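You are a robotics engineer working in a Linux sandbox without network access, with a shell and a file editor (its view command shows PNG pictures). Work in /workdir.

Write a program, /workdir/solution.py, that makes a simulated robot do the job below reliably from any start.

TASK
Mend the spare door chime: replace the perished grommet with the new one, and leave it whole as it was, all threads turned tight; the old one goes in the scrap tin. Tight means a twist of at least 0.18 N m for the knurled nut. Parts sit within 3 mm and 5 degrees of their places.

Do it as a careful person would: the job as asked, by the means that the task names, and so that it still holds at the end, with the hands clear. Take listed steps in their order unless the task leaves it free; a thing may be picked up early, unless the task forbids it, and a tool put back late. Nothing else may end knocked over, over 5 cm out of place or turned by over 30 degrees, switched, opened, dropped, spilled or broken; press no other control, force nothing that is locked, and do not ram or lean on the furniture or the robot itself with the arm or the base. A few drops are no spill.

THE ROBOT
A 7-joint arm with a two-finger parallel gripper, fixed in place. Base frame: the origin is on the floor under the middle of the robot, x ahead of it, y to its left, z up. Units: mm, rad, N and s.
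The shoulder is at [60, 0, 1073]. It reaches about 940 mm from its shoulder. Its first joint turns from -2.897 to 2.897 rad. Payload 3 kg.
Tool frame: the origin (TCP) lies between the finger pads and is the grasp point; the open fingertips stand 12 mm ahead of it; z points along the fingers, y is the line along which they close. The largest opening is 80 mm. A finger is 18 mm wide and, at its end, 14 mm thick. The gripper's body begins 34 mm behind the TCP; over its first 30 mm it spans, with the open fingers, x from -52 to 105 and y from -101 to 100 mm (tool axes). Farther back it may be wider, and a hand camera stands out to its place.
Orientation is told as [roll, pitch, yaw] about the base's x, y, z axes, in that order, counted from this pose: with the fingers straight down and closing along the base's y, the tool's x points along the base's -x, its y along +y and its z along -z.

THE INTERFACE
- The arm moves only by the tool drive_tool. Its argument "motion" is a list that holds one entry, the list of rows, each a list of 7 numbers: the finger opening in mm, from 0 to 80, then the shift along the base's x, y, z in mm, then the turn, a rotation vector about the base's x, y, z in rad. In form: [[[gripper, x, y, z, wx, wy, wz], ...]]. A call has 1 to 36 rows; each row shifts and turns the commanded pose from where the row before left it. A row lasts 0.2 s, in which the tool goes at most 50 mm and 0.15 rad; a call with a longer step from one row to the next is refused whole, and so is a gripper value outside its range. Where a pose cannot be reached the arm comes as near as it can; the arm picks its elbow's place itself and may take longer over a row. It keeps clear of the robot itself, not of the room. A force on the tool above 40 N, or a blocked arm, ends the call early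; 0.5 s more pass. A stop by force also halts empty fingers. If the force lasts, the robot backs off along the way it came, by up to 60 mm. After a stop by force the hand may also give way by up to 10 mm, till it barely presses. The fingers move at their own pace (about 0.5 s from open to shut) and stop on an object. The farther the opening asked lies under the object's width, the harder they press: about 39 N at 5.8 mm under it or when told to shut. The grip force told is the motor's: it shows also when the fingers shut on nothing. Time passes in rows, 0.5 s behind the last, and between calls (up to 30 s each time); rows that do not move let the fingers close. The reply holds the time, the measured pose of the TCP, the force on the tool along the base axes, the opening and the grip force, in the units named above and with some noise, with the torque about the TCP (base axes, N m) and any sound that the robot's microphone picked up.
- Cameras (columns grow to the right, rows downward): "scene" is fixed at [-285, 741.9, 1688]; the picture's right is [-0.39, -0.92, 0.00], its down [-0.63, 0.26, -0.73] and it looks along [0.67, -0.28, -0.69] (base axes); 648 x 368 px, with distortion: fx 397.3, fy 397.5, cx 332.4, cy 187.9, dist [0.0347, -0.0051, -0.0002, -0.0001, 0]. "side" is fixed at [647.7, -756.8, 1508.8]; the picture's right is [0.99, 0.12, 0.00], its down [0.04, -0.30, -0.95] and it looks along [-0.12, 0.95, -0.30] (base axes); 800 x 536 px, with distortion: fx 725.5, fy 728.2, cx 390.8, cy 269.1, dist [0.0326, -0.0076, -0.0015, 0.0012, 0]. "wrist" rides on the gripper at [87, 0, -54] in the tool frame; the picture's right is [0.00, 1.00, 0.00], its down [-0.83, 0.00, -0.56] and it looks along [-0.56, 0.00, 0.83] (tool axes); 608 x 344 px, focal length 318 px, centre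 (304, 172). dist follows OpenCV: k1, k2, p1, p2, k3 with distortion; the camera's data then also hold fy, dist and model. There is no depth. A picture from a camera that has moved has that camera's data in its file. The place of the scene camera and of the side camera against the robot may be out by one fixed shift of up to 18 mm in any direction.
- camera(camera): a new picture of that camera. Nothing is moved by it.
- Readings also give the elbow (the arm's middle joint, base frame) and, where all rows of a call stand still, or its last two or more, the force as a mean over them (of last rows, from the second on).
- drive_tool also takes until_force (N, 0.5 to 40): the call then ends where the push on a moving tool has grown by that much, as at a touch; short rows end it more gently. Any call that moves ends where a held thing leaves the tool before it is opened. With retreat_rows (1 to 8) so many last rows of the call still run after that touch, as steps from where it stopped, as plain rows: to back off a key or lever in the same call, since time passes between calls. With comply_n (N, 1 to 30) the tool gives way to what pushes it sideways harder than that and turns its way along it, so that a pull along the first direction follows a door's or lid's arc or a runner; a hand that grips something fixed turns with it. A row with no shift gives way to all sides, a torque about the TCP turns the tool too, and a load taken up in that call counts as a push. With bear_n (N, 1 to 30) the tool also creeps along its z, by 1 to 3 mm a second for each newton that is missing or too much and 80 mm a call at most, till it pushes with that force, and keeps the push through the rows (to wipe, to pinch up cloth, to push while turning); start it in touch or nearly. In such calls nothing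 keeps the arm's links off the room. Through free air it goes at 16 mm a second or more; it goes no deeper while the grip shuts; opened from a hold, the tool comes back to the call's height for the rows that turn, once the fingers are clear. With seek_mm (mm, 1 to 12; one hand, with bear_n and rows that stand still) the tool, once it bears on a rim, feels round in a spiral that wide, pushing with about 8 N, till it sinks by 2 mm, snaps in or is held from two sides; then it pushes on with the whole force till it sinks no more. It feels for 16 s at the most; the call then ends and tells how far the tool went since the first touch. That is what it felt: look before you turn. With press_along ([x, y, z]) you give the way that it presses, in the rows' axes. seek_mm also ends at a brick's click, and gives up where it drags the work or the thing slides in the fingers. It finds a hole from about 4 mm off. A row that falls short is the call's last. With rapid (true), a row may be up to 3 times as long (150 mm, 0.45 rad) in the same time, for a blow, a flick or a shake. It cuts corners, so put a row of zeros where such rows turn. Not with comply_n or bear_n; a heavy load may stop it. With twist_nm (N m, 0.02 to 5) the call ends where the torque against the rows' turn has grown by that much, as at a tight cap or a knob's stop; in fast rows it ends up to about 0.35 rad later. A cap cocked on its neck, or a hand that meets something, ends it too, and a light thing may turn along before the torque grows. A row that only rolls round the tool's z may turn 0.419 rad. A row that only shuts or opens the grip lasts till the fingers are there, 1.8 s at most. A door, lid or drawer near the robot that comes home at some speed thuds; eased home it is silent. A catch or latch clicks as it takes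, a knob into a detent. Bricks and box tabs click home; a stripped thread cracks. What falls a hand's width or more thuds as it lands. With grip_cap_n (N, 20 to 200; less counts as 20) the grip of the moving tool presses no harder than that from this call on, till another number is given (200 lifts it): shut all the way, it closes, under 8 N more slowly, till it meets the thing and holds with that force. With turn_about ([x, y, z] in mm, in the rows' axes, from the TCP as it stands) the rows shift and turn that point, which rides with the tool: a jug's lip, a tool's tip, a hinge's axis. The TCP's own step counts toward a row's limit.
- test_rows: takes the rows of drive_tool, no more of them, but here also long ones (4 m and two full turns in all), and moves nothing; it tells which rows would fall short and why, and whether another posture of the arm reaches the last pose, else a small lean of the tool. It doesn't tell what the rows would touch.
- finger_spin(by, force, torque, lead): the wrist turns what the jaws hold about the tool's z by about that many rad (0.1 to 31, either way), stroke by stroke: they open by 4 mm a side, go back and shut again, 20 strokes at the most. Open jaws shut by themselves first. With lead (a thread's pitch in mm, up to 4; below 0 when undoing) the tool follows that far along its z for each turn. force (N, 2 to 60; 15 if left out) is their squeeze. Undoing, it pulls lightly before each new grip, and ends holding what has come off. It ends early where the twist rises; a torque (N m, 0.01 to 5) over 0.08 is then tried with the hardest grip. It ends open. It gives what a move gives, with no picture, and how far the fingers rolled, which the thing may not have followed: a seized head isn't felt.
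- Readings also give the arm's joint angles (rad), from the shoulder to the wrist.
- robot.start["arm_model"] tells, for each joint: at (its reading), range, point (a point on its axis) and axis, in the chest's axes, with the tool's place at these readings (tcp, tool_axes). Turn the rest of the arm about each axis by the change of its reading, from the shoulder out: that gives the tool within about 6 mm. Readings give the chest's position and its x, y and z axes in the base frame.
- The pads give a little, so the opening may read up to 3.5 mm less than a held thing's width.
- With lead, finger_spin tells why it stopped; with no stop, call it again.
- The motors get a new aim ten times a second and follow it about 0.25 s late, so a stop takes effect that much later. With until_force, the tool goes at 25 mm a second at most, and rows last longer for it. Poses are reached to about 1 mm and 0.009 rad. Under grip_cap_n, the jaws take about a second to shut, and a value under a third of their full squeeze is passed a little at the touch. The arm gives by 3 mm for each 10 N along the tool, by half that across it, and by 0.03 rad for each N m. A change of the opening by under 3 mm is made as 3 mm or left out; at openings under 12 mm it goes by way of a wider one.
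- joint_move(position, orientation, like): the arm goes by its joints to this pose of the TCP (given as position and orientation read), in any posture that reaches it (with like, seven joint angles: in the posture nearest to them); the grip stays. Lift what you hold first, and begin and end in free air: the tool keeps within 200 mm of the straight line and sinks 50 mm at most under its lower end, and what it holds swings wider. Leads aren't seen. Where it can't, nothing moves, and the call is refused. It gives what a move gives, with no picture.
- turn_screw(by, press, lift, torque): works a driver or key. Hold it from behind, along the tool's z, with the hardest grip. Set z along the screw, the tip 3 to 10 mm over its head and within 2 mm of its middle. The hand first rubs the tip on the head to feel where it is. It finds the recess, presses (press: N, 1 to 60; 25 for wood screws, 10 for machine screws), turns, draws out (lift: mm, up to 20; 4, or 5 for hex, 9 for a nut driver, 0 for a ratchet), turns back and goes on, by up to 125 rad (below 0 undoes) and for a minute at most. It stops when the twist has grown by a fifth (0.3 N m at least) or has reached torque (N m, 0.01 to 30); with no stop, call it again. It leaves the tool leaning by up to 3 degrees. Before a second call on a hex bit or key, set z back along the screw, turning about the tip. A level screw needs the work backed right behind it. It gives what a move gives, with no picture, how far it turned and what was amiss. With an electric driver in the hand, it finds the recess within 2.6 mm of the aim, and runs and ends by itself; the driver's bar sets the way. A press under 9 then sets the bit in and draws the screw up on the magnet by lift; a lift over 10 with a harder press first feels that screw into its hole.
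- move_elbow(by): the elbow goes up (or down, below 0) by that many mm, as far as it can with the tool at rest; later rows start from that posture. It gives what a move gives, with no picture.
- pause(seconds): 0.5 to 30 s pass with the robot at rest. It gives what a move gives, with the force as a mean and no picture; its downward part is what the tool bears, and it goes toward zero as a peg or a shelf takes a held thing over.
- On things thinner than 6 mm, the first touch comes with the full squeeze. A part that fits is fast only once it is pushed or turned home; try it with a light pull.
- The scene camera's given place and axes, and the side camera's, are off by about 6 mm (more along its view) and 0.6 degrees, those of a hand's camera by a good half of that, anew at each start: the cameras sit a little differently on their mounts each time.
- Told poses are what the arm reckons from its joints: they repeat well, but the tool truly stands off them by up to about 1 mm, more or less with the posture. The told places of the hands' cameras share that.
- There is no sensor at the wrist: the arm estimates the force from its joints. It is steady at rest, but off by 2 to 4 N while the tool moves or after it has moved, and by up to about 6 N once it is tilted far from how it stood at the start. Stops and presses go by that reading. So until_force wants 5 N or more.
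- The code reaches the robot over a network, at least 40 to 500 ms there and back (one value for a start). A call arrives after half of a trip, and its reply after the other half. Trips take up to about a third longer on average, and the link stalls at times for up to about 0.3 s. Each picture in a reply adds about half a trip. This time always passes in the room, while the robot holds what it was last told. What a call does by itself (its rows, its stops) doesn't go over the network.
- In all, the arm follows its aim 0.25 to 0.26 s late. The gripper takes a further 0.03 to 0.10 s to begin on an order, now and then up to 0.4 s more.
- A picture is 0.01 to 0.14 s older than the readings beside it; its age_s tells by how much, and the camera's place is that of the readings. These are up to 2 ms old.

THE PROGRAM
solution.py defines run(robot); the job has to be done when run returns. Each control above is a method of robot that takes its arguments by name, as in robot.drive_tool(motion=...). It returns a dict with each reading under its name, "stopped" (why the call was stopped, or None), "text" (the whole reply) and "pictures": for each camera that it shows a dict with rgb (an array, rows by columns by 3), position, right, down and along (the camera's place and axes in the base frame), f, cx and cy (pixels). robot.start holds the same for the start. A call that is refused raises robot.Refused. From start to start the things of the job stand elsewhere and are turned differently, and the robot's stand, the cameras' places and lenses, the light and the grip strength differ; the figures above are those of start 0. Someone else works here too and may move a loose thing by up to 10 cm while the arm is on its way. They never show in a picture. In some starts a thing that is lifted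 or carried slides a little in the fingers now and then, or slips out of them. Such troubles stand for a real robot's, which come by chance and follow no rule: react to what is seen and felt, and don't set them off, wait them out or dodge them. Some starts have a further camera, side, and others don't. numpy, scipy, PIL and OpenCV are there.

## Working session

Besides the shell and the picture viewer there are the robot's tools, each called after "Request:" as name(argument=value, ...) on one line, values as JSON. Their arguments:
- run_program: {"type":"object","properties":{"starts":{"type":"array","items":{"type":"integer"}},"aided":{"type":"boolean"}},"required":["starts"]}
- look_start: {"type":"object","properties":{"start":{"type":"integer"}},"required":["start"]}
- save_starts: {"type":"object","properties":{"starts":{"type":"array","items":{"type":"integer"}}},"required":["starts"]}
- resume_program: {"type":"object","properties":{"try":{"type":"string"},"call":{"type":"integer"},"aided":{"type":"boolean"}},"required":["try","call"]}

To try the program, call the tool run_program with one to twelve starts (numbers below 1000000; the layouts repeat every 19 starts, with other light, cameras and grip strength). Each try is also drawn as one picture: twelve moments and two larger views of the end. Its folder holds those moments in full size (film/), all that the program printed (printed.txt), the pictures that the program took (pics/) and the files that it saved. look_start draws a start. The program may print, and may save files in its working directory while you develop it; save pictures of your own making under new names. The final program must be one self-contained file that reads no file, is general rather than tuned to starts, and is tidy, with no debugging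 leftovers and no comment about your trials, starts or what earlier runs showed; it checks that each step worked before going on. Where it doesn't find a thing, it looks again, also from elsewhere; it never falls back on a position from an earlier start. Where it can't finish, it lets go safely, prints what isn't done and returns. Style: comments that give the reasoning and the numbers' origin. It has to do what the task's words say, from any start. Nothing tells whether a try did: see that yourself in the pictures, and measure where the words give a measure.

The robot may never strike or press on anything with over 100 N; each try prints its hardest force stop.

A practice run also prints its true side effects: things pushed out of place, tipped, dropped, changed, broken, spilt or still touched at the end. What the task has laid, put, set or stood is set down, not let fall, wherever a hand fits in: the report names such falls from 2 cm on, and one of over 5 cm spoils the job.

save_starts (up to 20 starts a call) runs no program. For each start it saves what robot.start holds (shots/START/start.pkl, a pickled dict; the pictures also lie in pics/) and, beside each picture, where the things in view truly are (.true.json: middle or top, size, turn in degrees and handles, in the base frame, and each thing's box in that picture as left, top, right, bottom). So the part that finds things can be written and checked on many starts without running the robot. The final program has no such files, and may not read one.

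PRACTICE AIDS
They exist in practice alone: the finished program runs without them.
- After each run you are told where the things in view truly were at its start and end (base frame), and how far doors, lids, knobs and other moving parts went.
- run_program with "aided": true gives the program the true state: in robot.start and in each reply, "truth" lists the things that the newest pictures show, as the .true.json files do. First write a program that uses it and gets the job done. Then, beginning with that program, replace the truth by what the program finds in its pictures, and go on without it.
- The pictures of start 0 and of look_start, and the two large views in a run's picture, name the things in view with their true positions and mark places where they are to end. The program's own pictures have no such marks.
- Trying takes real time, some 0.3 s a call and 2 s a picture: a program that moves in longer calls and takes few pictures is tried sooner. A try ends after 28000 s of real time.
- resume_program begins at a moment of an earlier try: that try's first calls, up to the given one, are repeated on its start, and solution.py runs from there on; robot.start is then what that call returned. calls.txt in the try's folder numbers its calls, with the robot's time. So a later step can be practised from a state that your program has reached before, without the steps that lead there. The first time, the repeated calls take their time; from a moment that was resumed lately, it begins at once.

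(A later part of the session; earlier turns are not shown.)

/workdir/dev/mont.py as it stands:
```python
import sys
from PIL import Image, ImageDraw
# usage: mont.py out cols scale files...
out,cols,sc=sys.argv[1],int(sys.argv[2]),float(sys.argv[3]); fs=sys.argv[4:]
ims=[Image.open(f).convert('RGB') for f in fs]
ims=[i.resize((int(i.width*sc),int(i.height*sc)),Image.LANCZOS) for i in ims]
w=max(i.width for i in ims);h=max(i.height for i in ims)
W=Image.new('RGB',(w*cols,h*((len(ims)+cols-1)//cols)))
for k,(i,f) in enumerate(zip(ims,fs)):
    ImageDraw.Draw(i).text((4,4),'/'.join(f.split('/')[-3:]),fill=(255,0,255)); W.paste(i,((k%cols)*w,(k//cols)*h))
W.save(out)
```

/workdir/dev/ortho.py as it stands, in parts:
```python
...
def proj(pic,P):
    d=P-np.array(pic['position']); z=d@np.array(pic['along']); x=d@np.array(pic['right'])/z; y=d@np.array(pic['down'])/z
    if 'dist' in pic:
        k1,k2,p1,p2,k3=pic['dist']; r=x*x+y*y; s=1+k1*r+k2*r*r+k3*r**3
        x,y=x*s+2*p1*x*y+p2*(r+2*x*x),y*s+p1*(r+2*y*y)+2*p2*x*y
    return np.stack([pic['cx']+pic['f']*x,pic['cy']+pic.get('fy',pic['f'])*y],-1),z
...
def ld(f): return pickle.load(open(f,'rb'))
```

Request:
resume_program(try="003_start0", call=17, aided=true)

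```text
start 0: the program ran to its end; ended at 252 s after 39 calls; force stops 0; side effects: none; picture: runs/005_start0/film.png
truly, at the start (base frame, mm): new grommet middle [338.0, 516.0, 917.0], turned 113.0 degrees; chime cover middle [441.0, 582.0, 945.0], turned -45.0 degrees; knurled nut middle [441.0, 582.0, 984.0], turned -45.0 degrees; chime scrap top [189.0, 696.0, 904.0], turned -24.0 degrees; scrap tin middle [189.0, 696.0, 914.0], turned -24.0 degrees
truly, at the end (base frame, mm): new grommet middle [338.0, 516.0, 917.0], turned 113.0 degrees; grommet middle [443.0, 520.0, 928.0], turned -45.0 degrees; grommet middle [443.0, 639.0, 928.0], turned -45.0 degrees; grommet middle [497.0, 585.0, 928.0], turned -45.0 degrees; long tone bar middle [411.0, 552.0, 936.0], turned -45.0 degrees; short tone bar middle [470.0, 612.0, 936.0], turned -45.0 degrees; chime cover middle [607.0, 456.0, 930.0], turned 45.0 degrees; keeper cap middle [378.0, 585.0, 946.0], turned -45.0 degrees; keeper cap middle [443.0, 520.0, 946.0], turned -45.0 degrees; keeper cap middle [443.0, 639.0, 946.0], turned -45.0 degrees; keeper cap middle [497.0, 585.0, 946.0], turned -45.0 degrees; knurled nut middle [389.0, 373.0, 909.0], turned 135.0 degrees; perished grommet middle [378.0, 585.0, 928.0], turned -45.0 degrees; chime scrap top [189.0, 696.0, 904.0], turned -24.0 degrees; scrap tin middle [189.0, 696.0, 914.0], turned -24.0 degrees; torch middle [515.0, 798.0, 922.0], turned -155.0 degrees
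truly, parts that move: battery tester spring contact slides from 0 (shut) to 6 (open) mm: -0 at the start, -0 to -0 on the way, -0 at the end; workbench right drawer slides from 0 (shut) to 370 (open) mm: 0 at the start, 0 to 0 on the way, 0 at the end; battery tester button slides from 0 (shut) to 2 (open) mm: -0 at the start, -0 to -0 on the way, -0 at the end; faucet drawer of the organizer slides from 0 (shut) to 110 (open) mm: 0 at the start, 0 to 0 on the way, 0 at the end; spare drawer of the organizer slides from 0 (shut) to 110 (open) mm: 0 at the start, 0 to 0 on the way, 0 at the end; anchors drawer of the organizer slides from 0 (shut) to 110 (open) mm: 0 at the start, 0 to 0 on the way, 0 at the end
233.9 p [607.4, 458.1, 960.6] o [0.0, -0.004, 0.791] F [-0.2, 0.7, -1.0] T [0.0, 0.03, 0.04] w 69.8 ff 0.0 stop None []
go t 235.5 p [607.2, 457.5, 1060.5] o [0.0, -0.005, 0.791] F [0.0, 1.1, -2.7] T [-0.15, -0.09, 0.03] w 80.0 ff 0.0 stop None []
    err [-0.2 -0.6 -0.1] 
go t 237.4 p [419.9, 560.7, 1049.9] o [-0.007, 0.45, 0.782] F [0.7, 0.8, -1.0] T [-0.07, -0.18, -0.07] w 80.0 ff 0.1 stop None []
    err [ 0.11 -0.09 -0.1 ] [-0.0045 -0.0044 -0.0004]
go t 239.1 p [427.3, 568.5, 1009.7] o [0.007, 0.005, 0.787] F [0.4, 0.6, -0.3] T [0.08, 0.1, 0.05] w 80.0 ff 0.0 stop None []
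    err [ 0.44  0.64 -0.3 ] [0.0014 0.0085 0.0016]
go t 242.7 p [462.2, 560.1, 1030.9] o [-0.003, -0.003, -0.787] F [-1.1, 0.8, -1.6] T [-0.05, 0.02, -0.13] w 80.0 ff 0.0 stop None []
    err [-0.01 -0.69  0.9 ] [-0.0042  0.     -0.0016]
go t 248.5 p [419.0, 603.3, 1030.6] o [0.0, 0.0, 2.286] F [0.6, 0.0, -0.7] T [0.09, -0.11, -0.14] w 80.0 ff 0.0 stop None []
    err [-0.79  0.09  0.6 ] [0.     0.     0.0006]
go t 251.8 p [397.8, 540.2, 1000.5] o [0.002, -0.395, 0.787] F [-0.4, 1.9, -1.3] T [-0.19, -0.01, 0.04] w 80.0 ff 0.1 stop None []
    err [-0.77  0.63  0.5 ] [-0.0022  0.0048  0.0024]
{'name': 'new grommet', 'centre': [338.0, 516.0, 917.0], 'size': [26.0, 26.0, 11.0], 'yaw': 113.0, 'tilt': 0, 'foot_top_z': [912.0, 923.0]}
{'name': 'chime cover', 'centre': [607.0, 456.0, 930.0], 'size': [184.0, 134.0, 60.0], 'yaw': 45.0, 'tilt': 0, 'foot_top_z': [900.0, 960.0]}
{'name': 'knurled nut', 'centre': [389.0, 373.0, 909.0], 'size': [26.0, 26.0, 17.0], 'yaw': 135.0, 'tilt': 0, 'foot_top_z': [900.0, 917.0]}
{'name': 'workbench right drawer', 'centre': [585.0, 455.0, 731.0], 'handles': [[438.0, 308.0, 758.0]], 'moves': 'slides', 'axis': [-0.71, -0.71, 0.0], 'now': 0.0, 'shut_open': [0.0, 370.0]}
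{'name': 'grommet', 'centre': [497.0, 585.0, 928.0], 'size': [26.0, 26.0, 11.0], 'yaw': -45.0, 'tilt': 0, 'foot_top_z': [922.0, 933.0]}
{'name': 'long tone bar', 'centre': [411.0, 552.0, 936.0], 'size': [160.0, 20.0, 6.0], 'yaw': -45.0, 'tilt': 0, 'foot_top_z': [933.0, 939.0]}
{'name': 'short tone bar', 'centre': [470.0, 612.0, 936.0], 'size': [132.0, 20.0, 6.0], 'yaw': -45.0, 'tilt': 0, 'foot_top_z': [933.0, 939.0]}
{'name': 'keeper cap', 'centre': [497.0, 585.0, 946.0], 'size': [17.0, 17.0, 14.0], 'yaw': -45.0, 'tilt': 0, 'foot_top_z': [939.0, 953.0]}
{'name': 'perished grommet', 'centre': [378.0, 585.0, 928.0], 'size': [26.0, 26.0, 11.0], 'yaw': -45.0, 'tilt': 0, 'foot_top_z': [922.0, 933.0]}
```

```bash
cd /workdir/runs/005_start0; cut -c1-250 printed.txt | head -36; python3 ../../dev/mont.py /tmp/a.png 3 1 a[1-9].png;  python3 ../../dev/mont.py /tmp/b.png 2 1.6 b[1-5].png s1.png
```

```text
go t 193.1 p [439.9, 582.1, 1038.6] o [0.011, 0.003, -1.66] F [0.0, 1.3, -2.7] T [-0.2, -0.01, -0.14] w 25.3 ff 23.2 stop None []
    err [ 0.6 -0.3 -0.1] 
go t 199.8 p [439.1, 583.0, 1038.7] o [0.0, -0.004, 0.794] F [-0.5, 0.3, -2.2] T [-0.15, -0.1, -0.05] w 25.3 ff 23.0 stop None []
    err [-1.9  1.  -1.3] [ 0.0028 -0.0028  0.0086]
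{'name': 'knurled nut', 'centre': [440.0, 582.0, 1025.0], 'size': [26.0, 26.0, 17.0], 'yaw': 135.0, 'tilt': 1, 'foot_top_z': [1016.0, 1034.0]}
go t 202.7 p [388.0, 373.8, 1039.6] o [-0.003, 0.0, 0.784] F [-0.2, 0.8, -2.8] T [-0.09, 0.07, -0.1] w 25.3 ff 23.3 stop None []
    err [ 0.03  0.4  -0.4 ] [-0.0021 -0.0021 -0.0014]
go t 204.8 p [388.5, 373.5, 935.1] o [0.005, 0.009, 0.783] F [-0.1, 0.9, -1.2] T [-0.16, 0.12, -0.15] w 25.3 ff 23.4 stop None []
    err [0.53 0.1  0.1 ] [-0.0028  0.0099 -0.0024]
go t 206.4 p [388.1, 373.3, 921.8] o [0.0, -0.003, 0.784] F [-0.5, -0.3, 0.9] T [-0.1, -0.04, 0.02] w 25.3 ff 23.2 stop stopped in row 5: the force on the tool changed by as much as was asked; the commanded pose now lies on the row's line, as far alo
    err [ 0.13 -0.1   9.8 ] [ 0.0021 -0.0021 -0.0014]
grip t 207.7 p [388.1, 373.3, 921.8] o [0.0, -0.003, 0.784] F [-0.1, -0.2, 0.4] T [-0.09, -0.03, 0.01] w 45.1 ff 0.1 stop None []
go t 209.9 p [387.8, 373.5, 1061.1] o [-0.002, -0.002, 0.784] F [0.3, 0.2, 0.2] T [-0.07, 0.06, -0.18] w 45.1 ff 0.1 stop None []
    err [-0.3  0.2 -0.7] 
go t 213.6 p [440.8, 581.3, 1040.0] o [-0.004, -0.002, -0.789] F [-1.0, 0.4, -1.4] T [-0.19, -0.17, -0.04] w 70.1 ff 0.0 stop None []
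    err [-0.2 -0.7  0. ] [-0.0042  0.0014 -0.0036]
go t 215.0 p [441.5, 581.9, 1000.7] o [0.007, 0.003, -0.789] F [1.2, 0.3, -0.9] T [-0.02, 0.06, -0.03] w 70.1 ff 0.1 stop None []
    err [ 0.5 -0.1  0.7] [ 0.0071 -0.0028 -0.0036]
go t 217.6 p [442.0, 582.3, 973.2] o [-0.002, 0.0, -0.78] F [-0.1, 0.3, 0.8] T [-0.12, -0.11, -0.04] w 70.1 ff 0.0 stop stopped in row 8: the force on the tool changed by as much as was asked; the commanded pose now lies on the row's line, as far alo
    err [ 1.   0.3 23.2] [-0.0014  0.0014  0.0054]
go t 218.5 p [441.7, 582.0, 975.4] o [-0.002, 0.0, -0.78] F [-0.4, 0.2, -1.8] T [-0.15, -0.05, -0.07] w 70.1 ff 0.0 stop None []
    err [-0.3 -0.3 -0.3] 
grip t 220.0 p [441.7, 582.0, 975.4] o [-0.002, 0.0, -0.78] F [-0.5, 1.0, -1.3] T [-0.28, -0.28, 0.03] w 40.0 ff 39.1 stop None []
go t 222.5 p [441.6, 582.2, 995.5] o [-0.002, 0.0, -0.78] F [-0.4, 0.7, -4.2] T [-0.07, -0.07, -0.14] w 40.0 ff 38.9 stop None []
    err [-0.1  0.2  0.1] 
{'name': 'chime cover', 'centre': [441.0, 583.0, 965.0], 'size': [184.0, 134.0, 60.0], 'yaw': -45.0, 'tilt': 0, 'foot_top_z': [935.0, 995.0]}
go t 225.5 p [441.8, 582.0, 1066.0] o [-0.002, 0.0, -0.78] F [0.2, 0.9, -3.0] T [-0.03, 0.0, 0.0] w 40.0 ff 39.0 stop None []
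    err [ 0.2 -0.2  0.5] 
{'name': 'chime cover', 'centre': [441.0, 583.0, 1035.0], 'size': [184.0, 134.0, 60.0], 'yaw': -45.0, 'tilt': 0, 'foot_top_z': [1005.0, 1065.0]}
go t 229.3 p [606.4, 459.1, 1059.7] o [0.004, 0.002, 0.777] F [-0.9, 1.0, -1.9] T [-0.07, -0.12, -0.08] w 40.0 ff 38.6 stop None []
    err [-0.77  0.84 -0.3 ] [ 0.0014  0.0042 -0.0084]
go t 231.1 p [607.6, 458.0, 974.9] o [0.002, -0.004, 0.791] F [0.0, 1.4, -2.6] T [-0.25, -0.05, -0.09] w 40.0 ff 38.4 stop None []
    err [ 0.43 -0.26 -0.1 ] [ 0.0042 -0.0014  0.0056]
go t 232.8 p [607.4, 458.0, 960.6] o [0.0, -0.003, 0.792] F [-0.5, 0.4, -0.6] T [-0.08, -0.18, 0.09] w 40.0 ff 38.9 stop stopped in row 5: the force on the tool changed by as much as was asked; the commanded pose now lies on the row's line, as far al
    err [ 0.23 -0.26 20.6 ] [ 0.0021 -0.0021  0.0066]
grip t 233.9 p [607.4, 458.1, 960.6] o [0.0, -0.004, 0.791] F [-0.2, 0.7, -1.0] T [0.0, 0.03, 0.04] w 69.8 ff 0.0 stop None []
```

View /tmp/a.png

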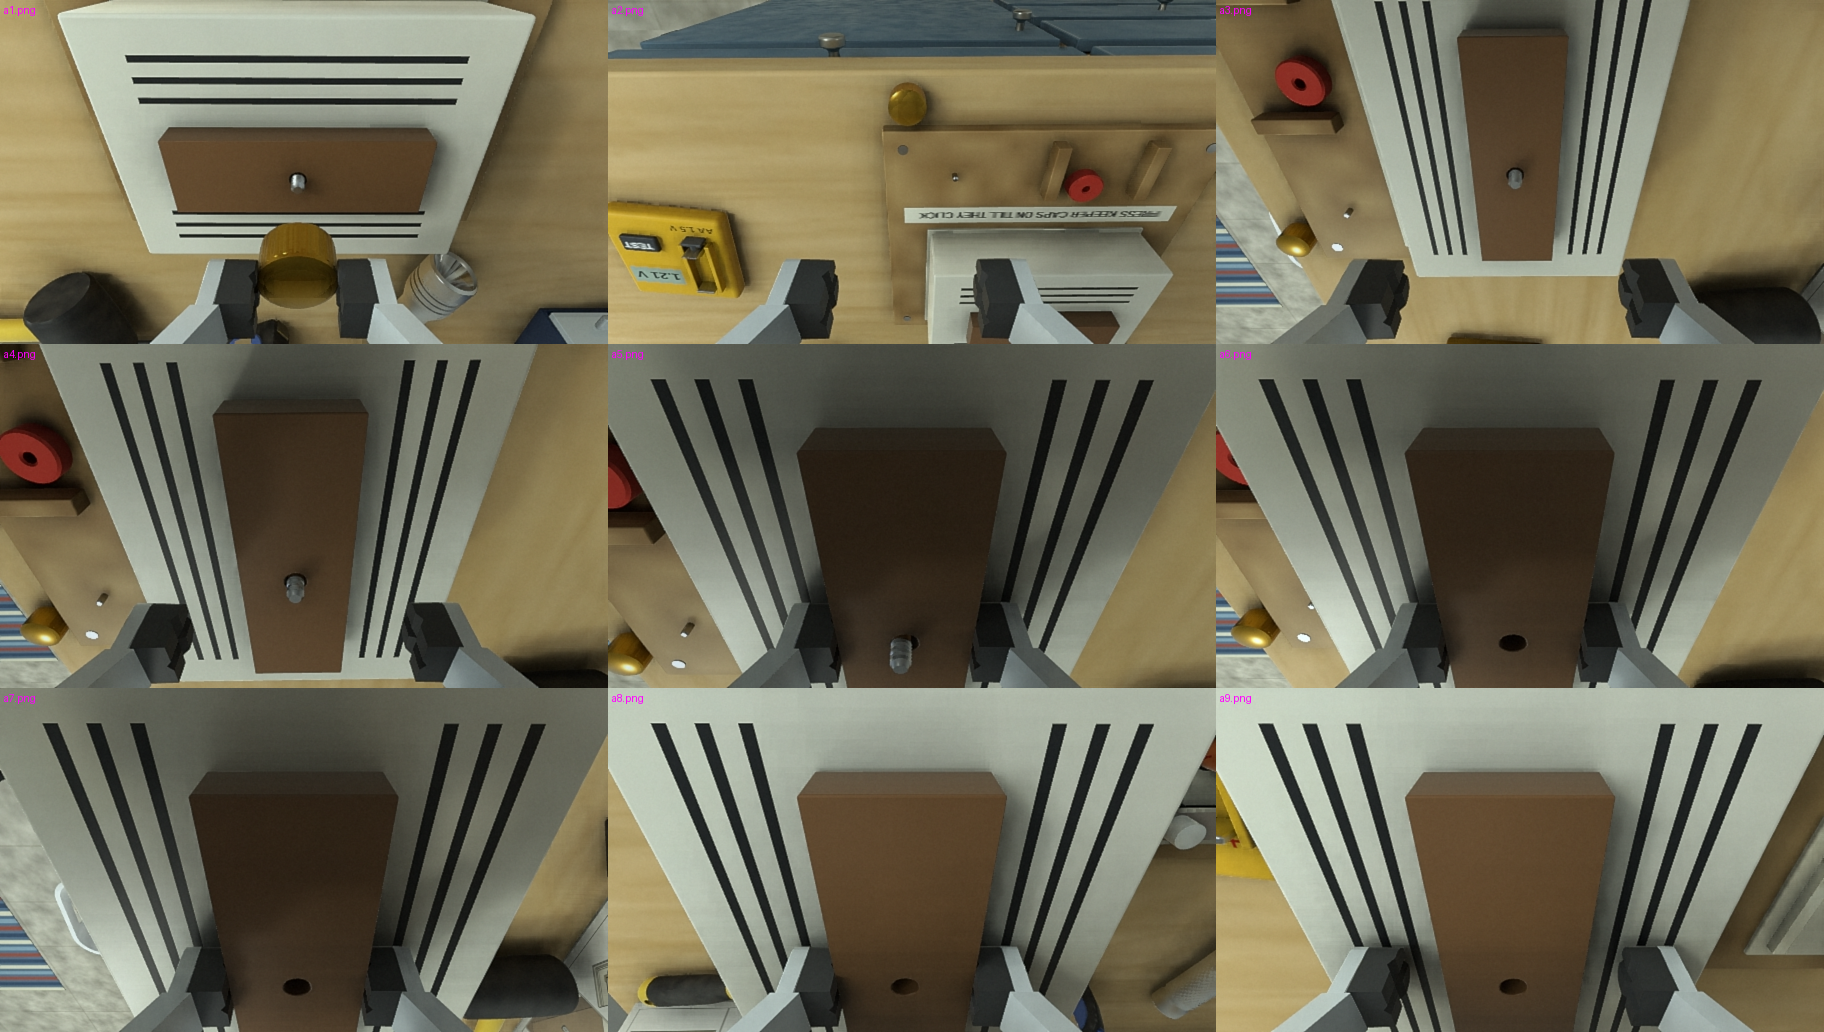

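View /tmp/b.png

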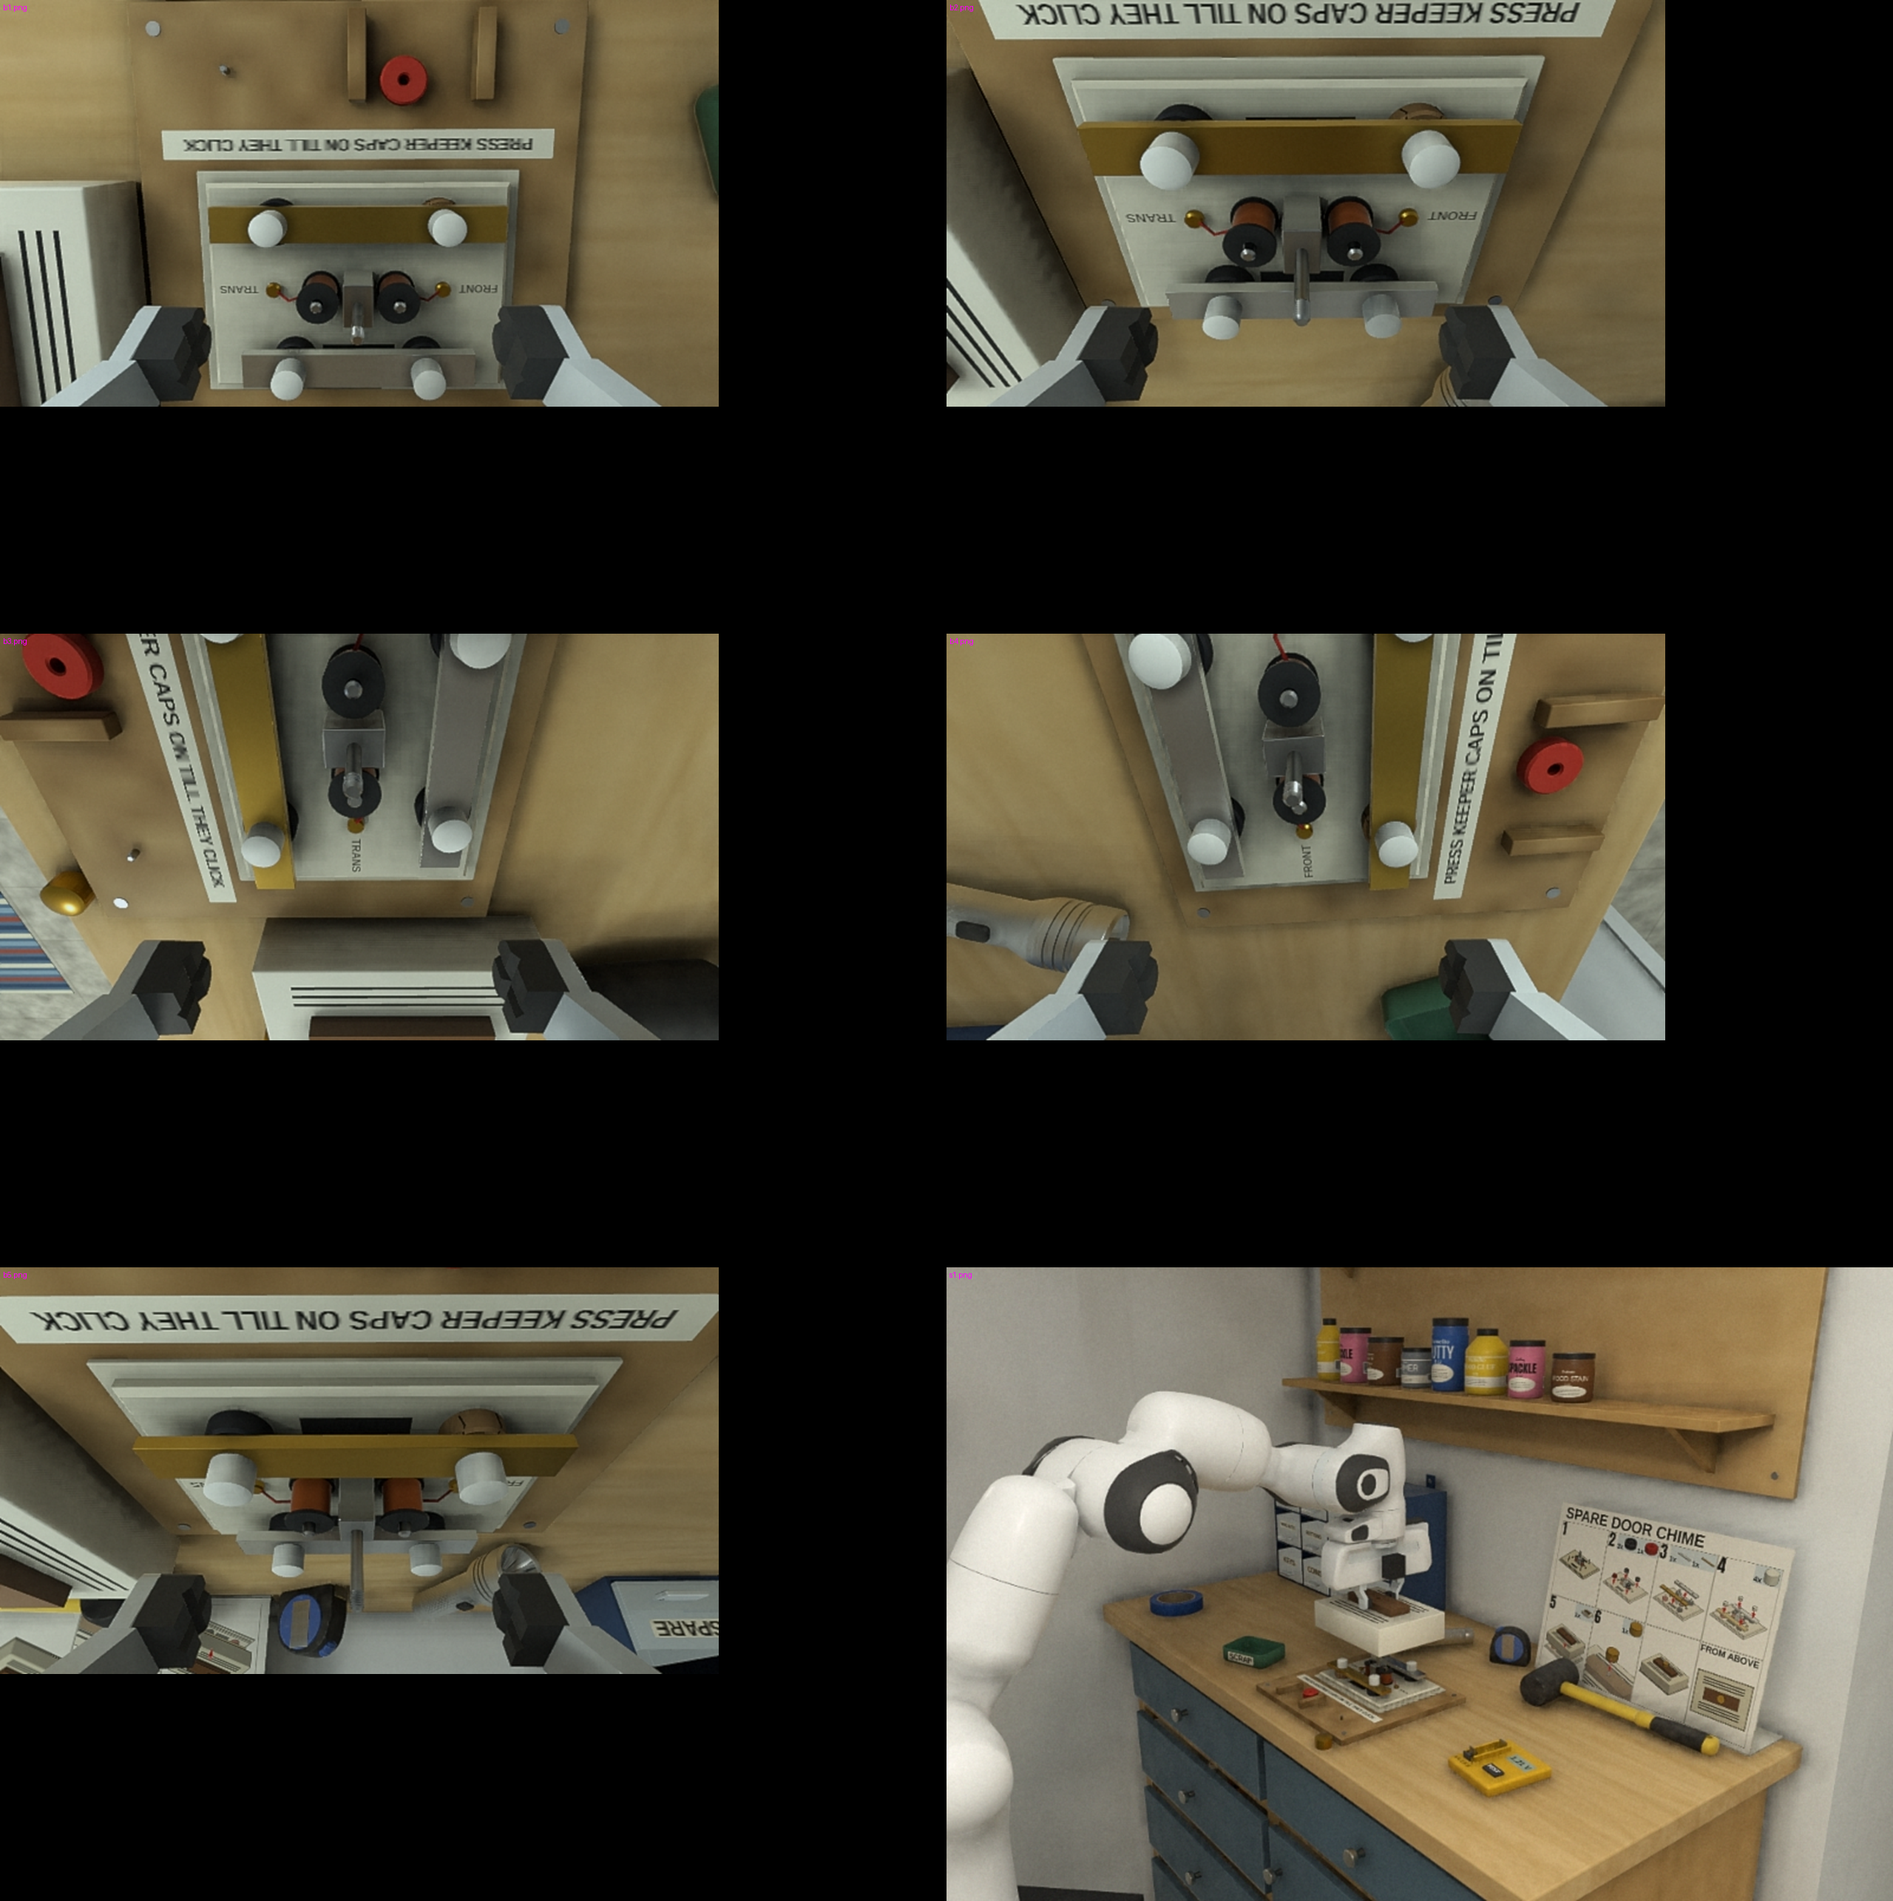

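```bash
cd /workdir/dev; python3 -c "
from ortho import *
ims=[]
for s,c in [(0,'side'),(1,'side'),(2,'side'),(3,'side'),(6,'side'),(7,'side'),(10,'side'),(13,'side'),(9,'scene'),(7,'scene'),(10,'scene'),(12,'scene')]:
    d=ld(f'../shots/{s}/start.pkl'); p=d['pictures'][c]
    q,z=proj(p,np.array(d['position'])+[0,0,60]); r=int(p['f']*150/z)
    im=cv2.getRectSubPix(p['rgb'],(2*r,2*r),tuple(map(float,q))); ims.append(cv2.resize(im,(480,480),interpolation=cv2.INTER_CUBIC))
cv2.imwrite('/tmp/a.png',np.vstack([np.hstack(ims[i:i+4]) for i in (0,4,8)])[:,:,::-1])
import json,glob
ims=[]
for s in range(19):
    d=ld(f'../shots/{s}/start.pkl')
    t=[t for t in json.load(open(f'../shots/{s}/pics/000_scene.true.json'))['things'] if t['name']=='chime cover'][0]
    a=np.radians(t['yaw']); P=np.array([t['centre'][0]+270*np.cos(a)-325*np.sin(a),t['centre'][1]+270*np.sin(a)+325*np.cos(a),1085])
    best=None
    for c in ('scene','side'):
        p=d['pictures'][c]; q,z=proj(p,P); dd=(P-p['position'])/z; sc=p['f']/z*abs(-dd[0]*np.sin(a)+dd[1]*np.cos(a))
        if best is None or sc>best[0]: best=(sc,p,q,z)
    _,p,q,z=best; r=int(p['f']*110/z)
    im=cv2.getRectSubPix(p['rgb'],(2*r,2*r),tuple(map(float,q))); ims.append(cv2.resize(im,(380,380),interpolation=cv2.INTER_CUBIC))
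ims.append(ims[0]*0)
cv2.imwrite('/tmp/b.png',np.vstack([np.hstack(ims[i:i+5]) for i in (0,5,10,15)])[:,:,::-1])
"
```

```text
(no output)
```

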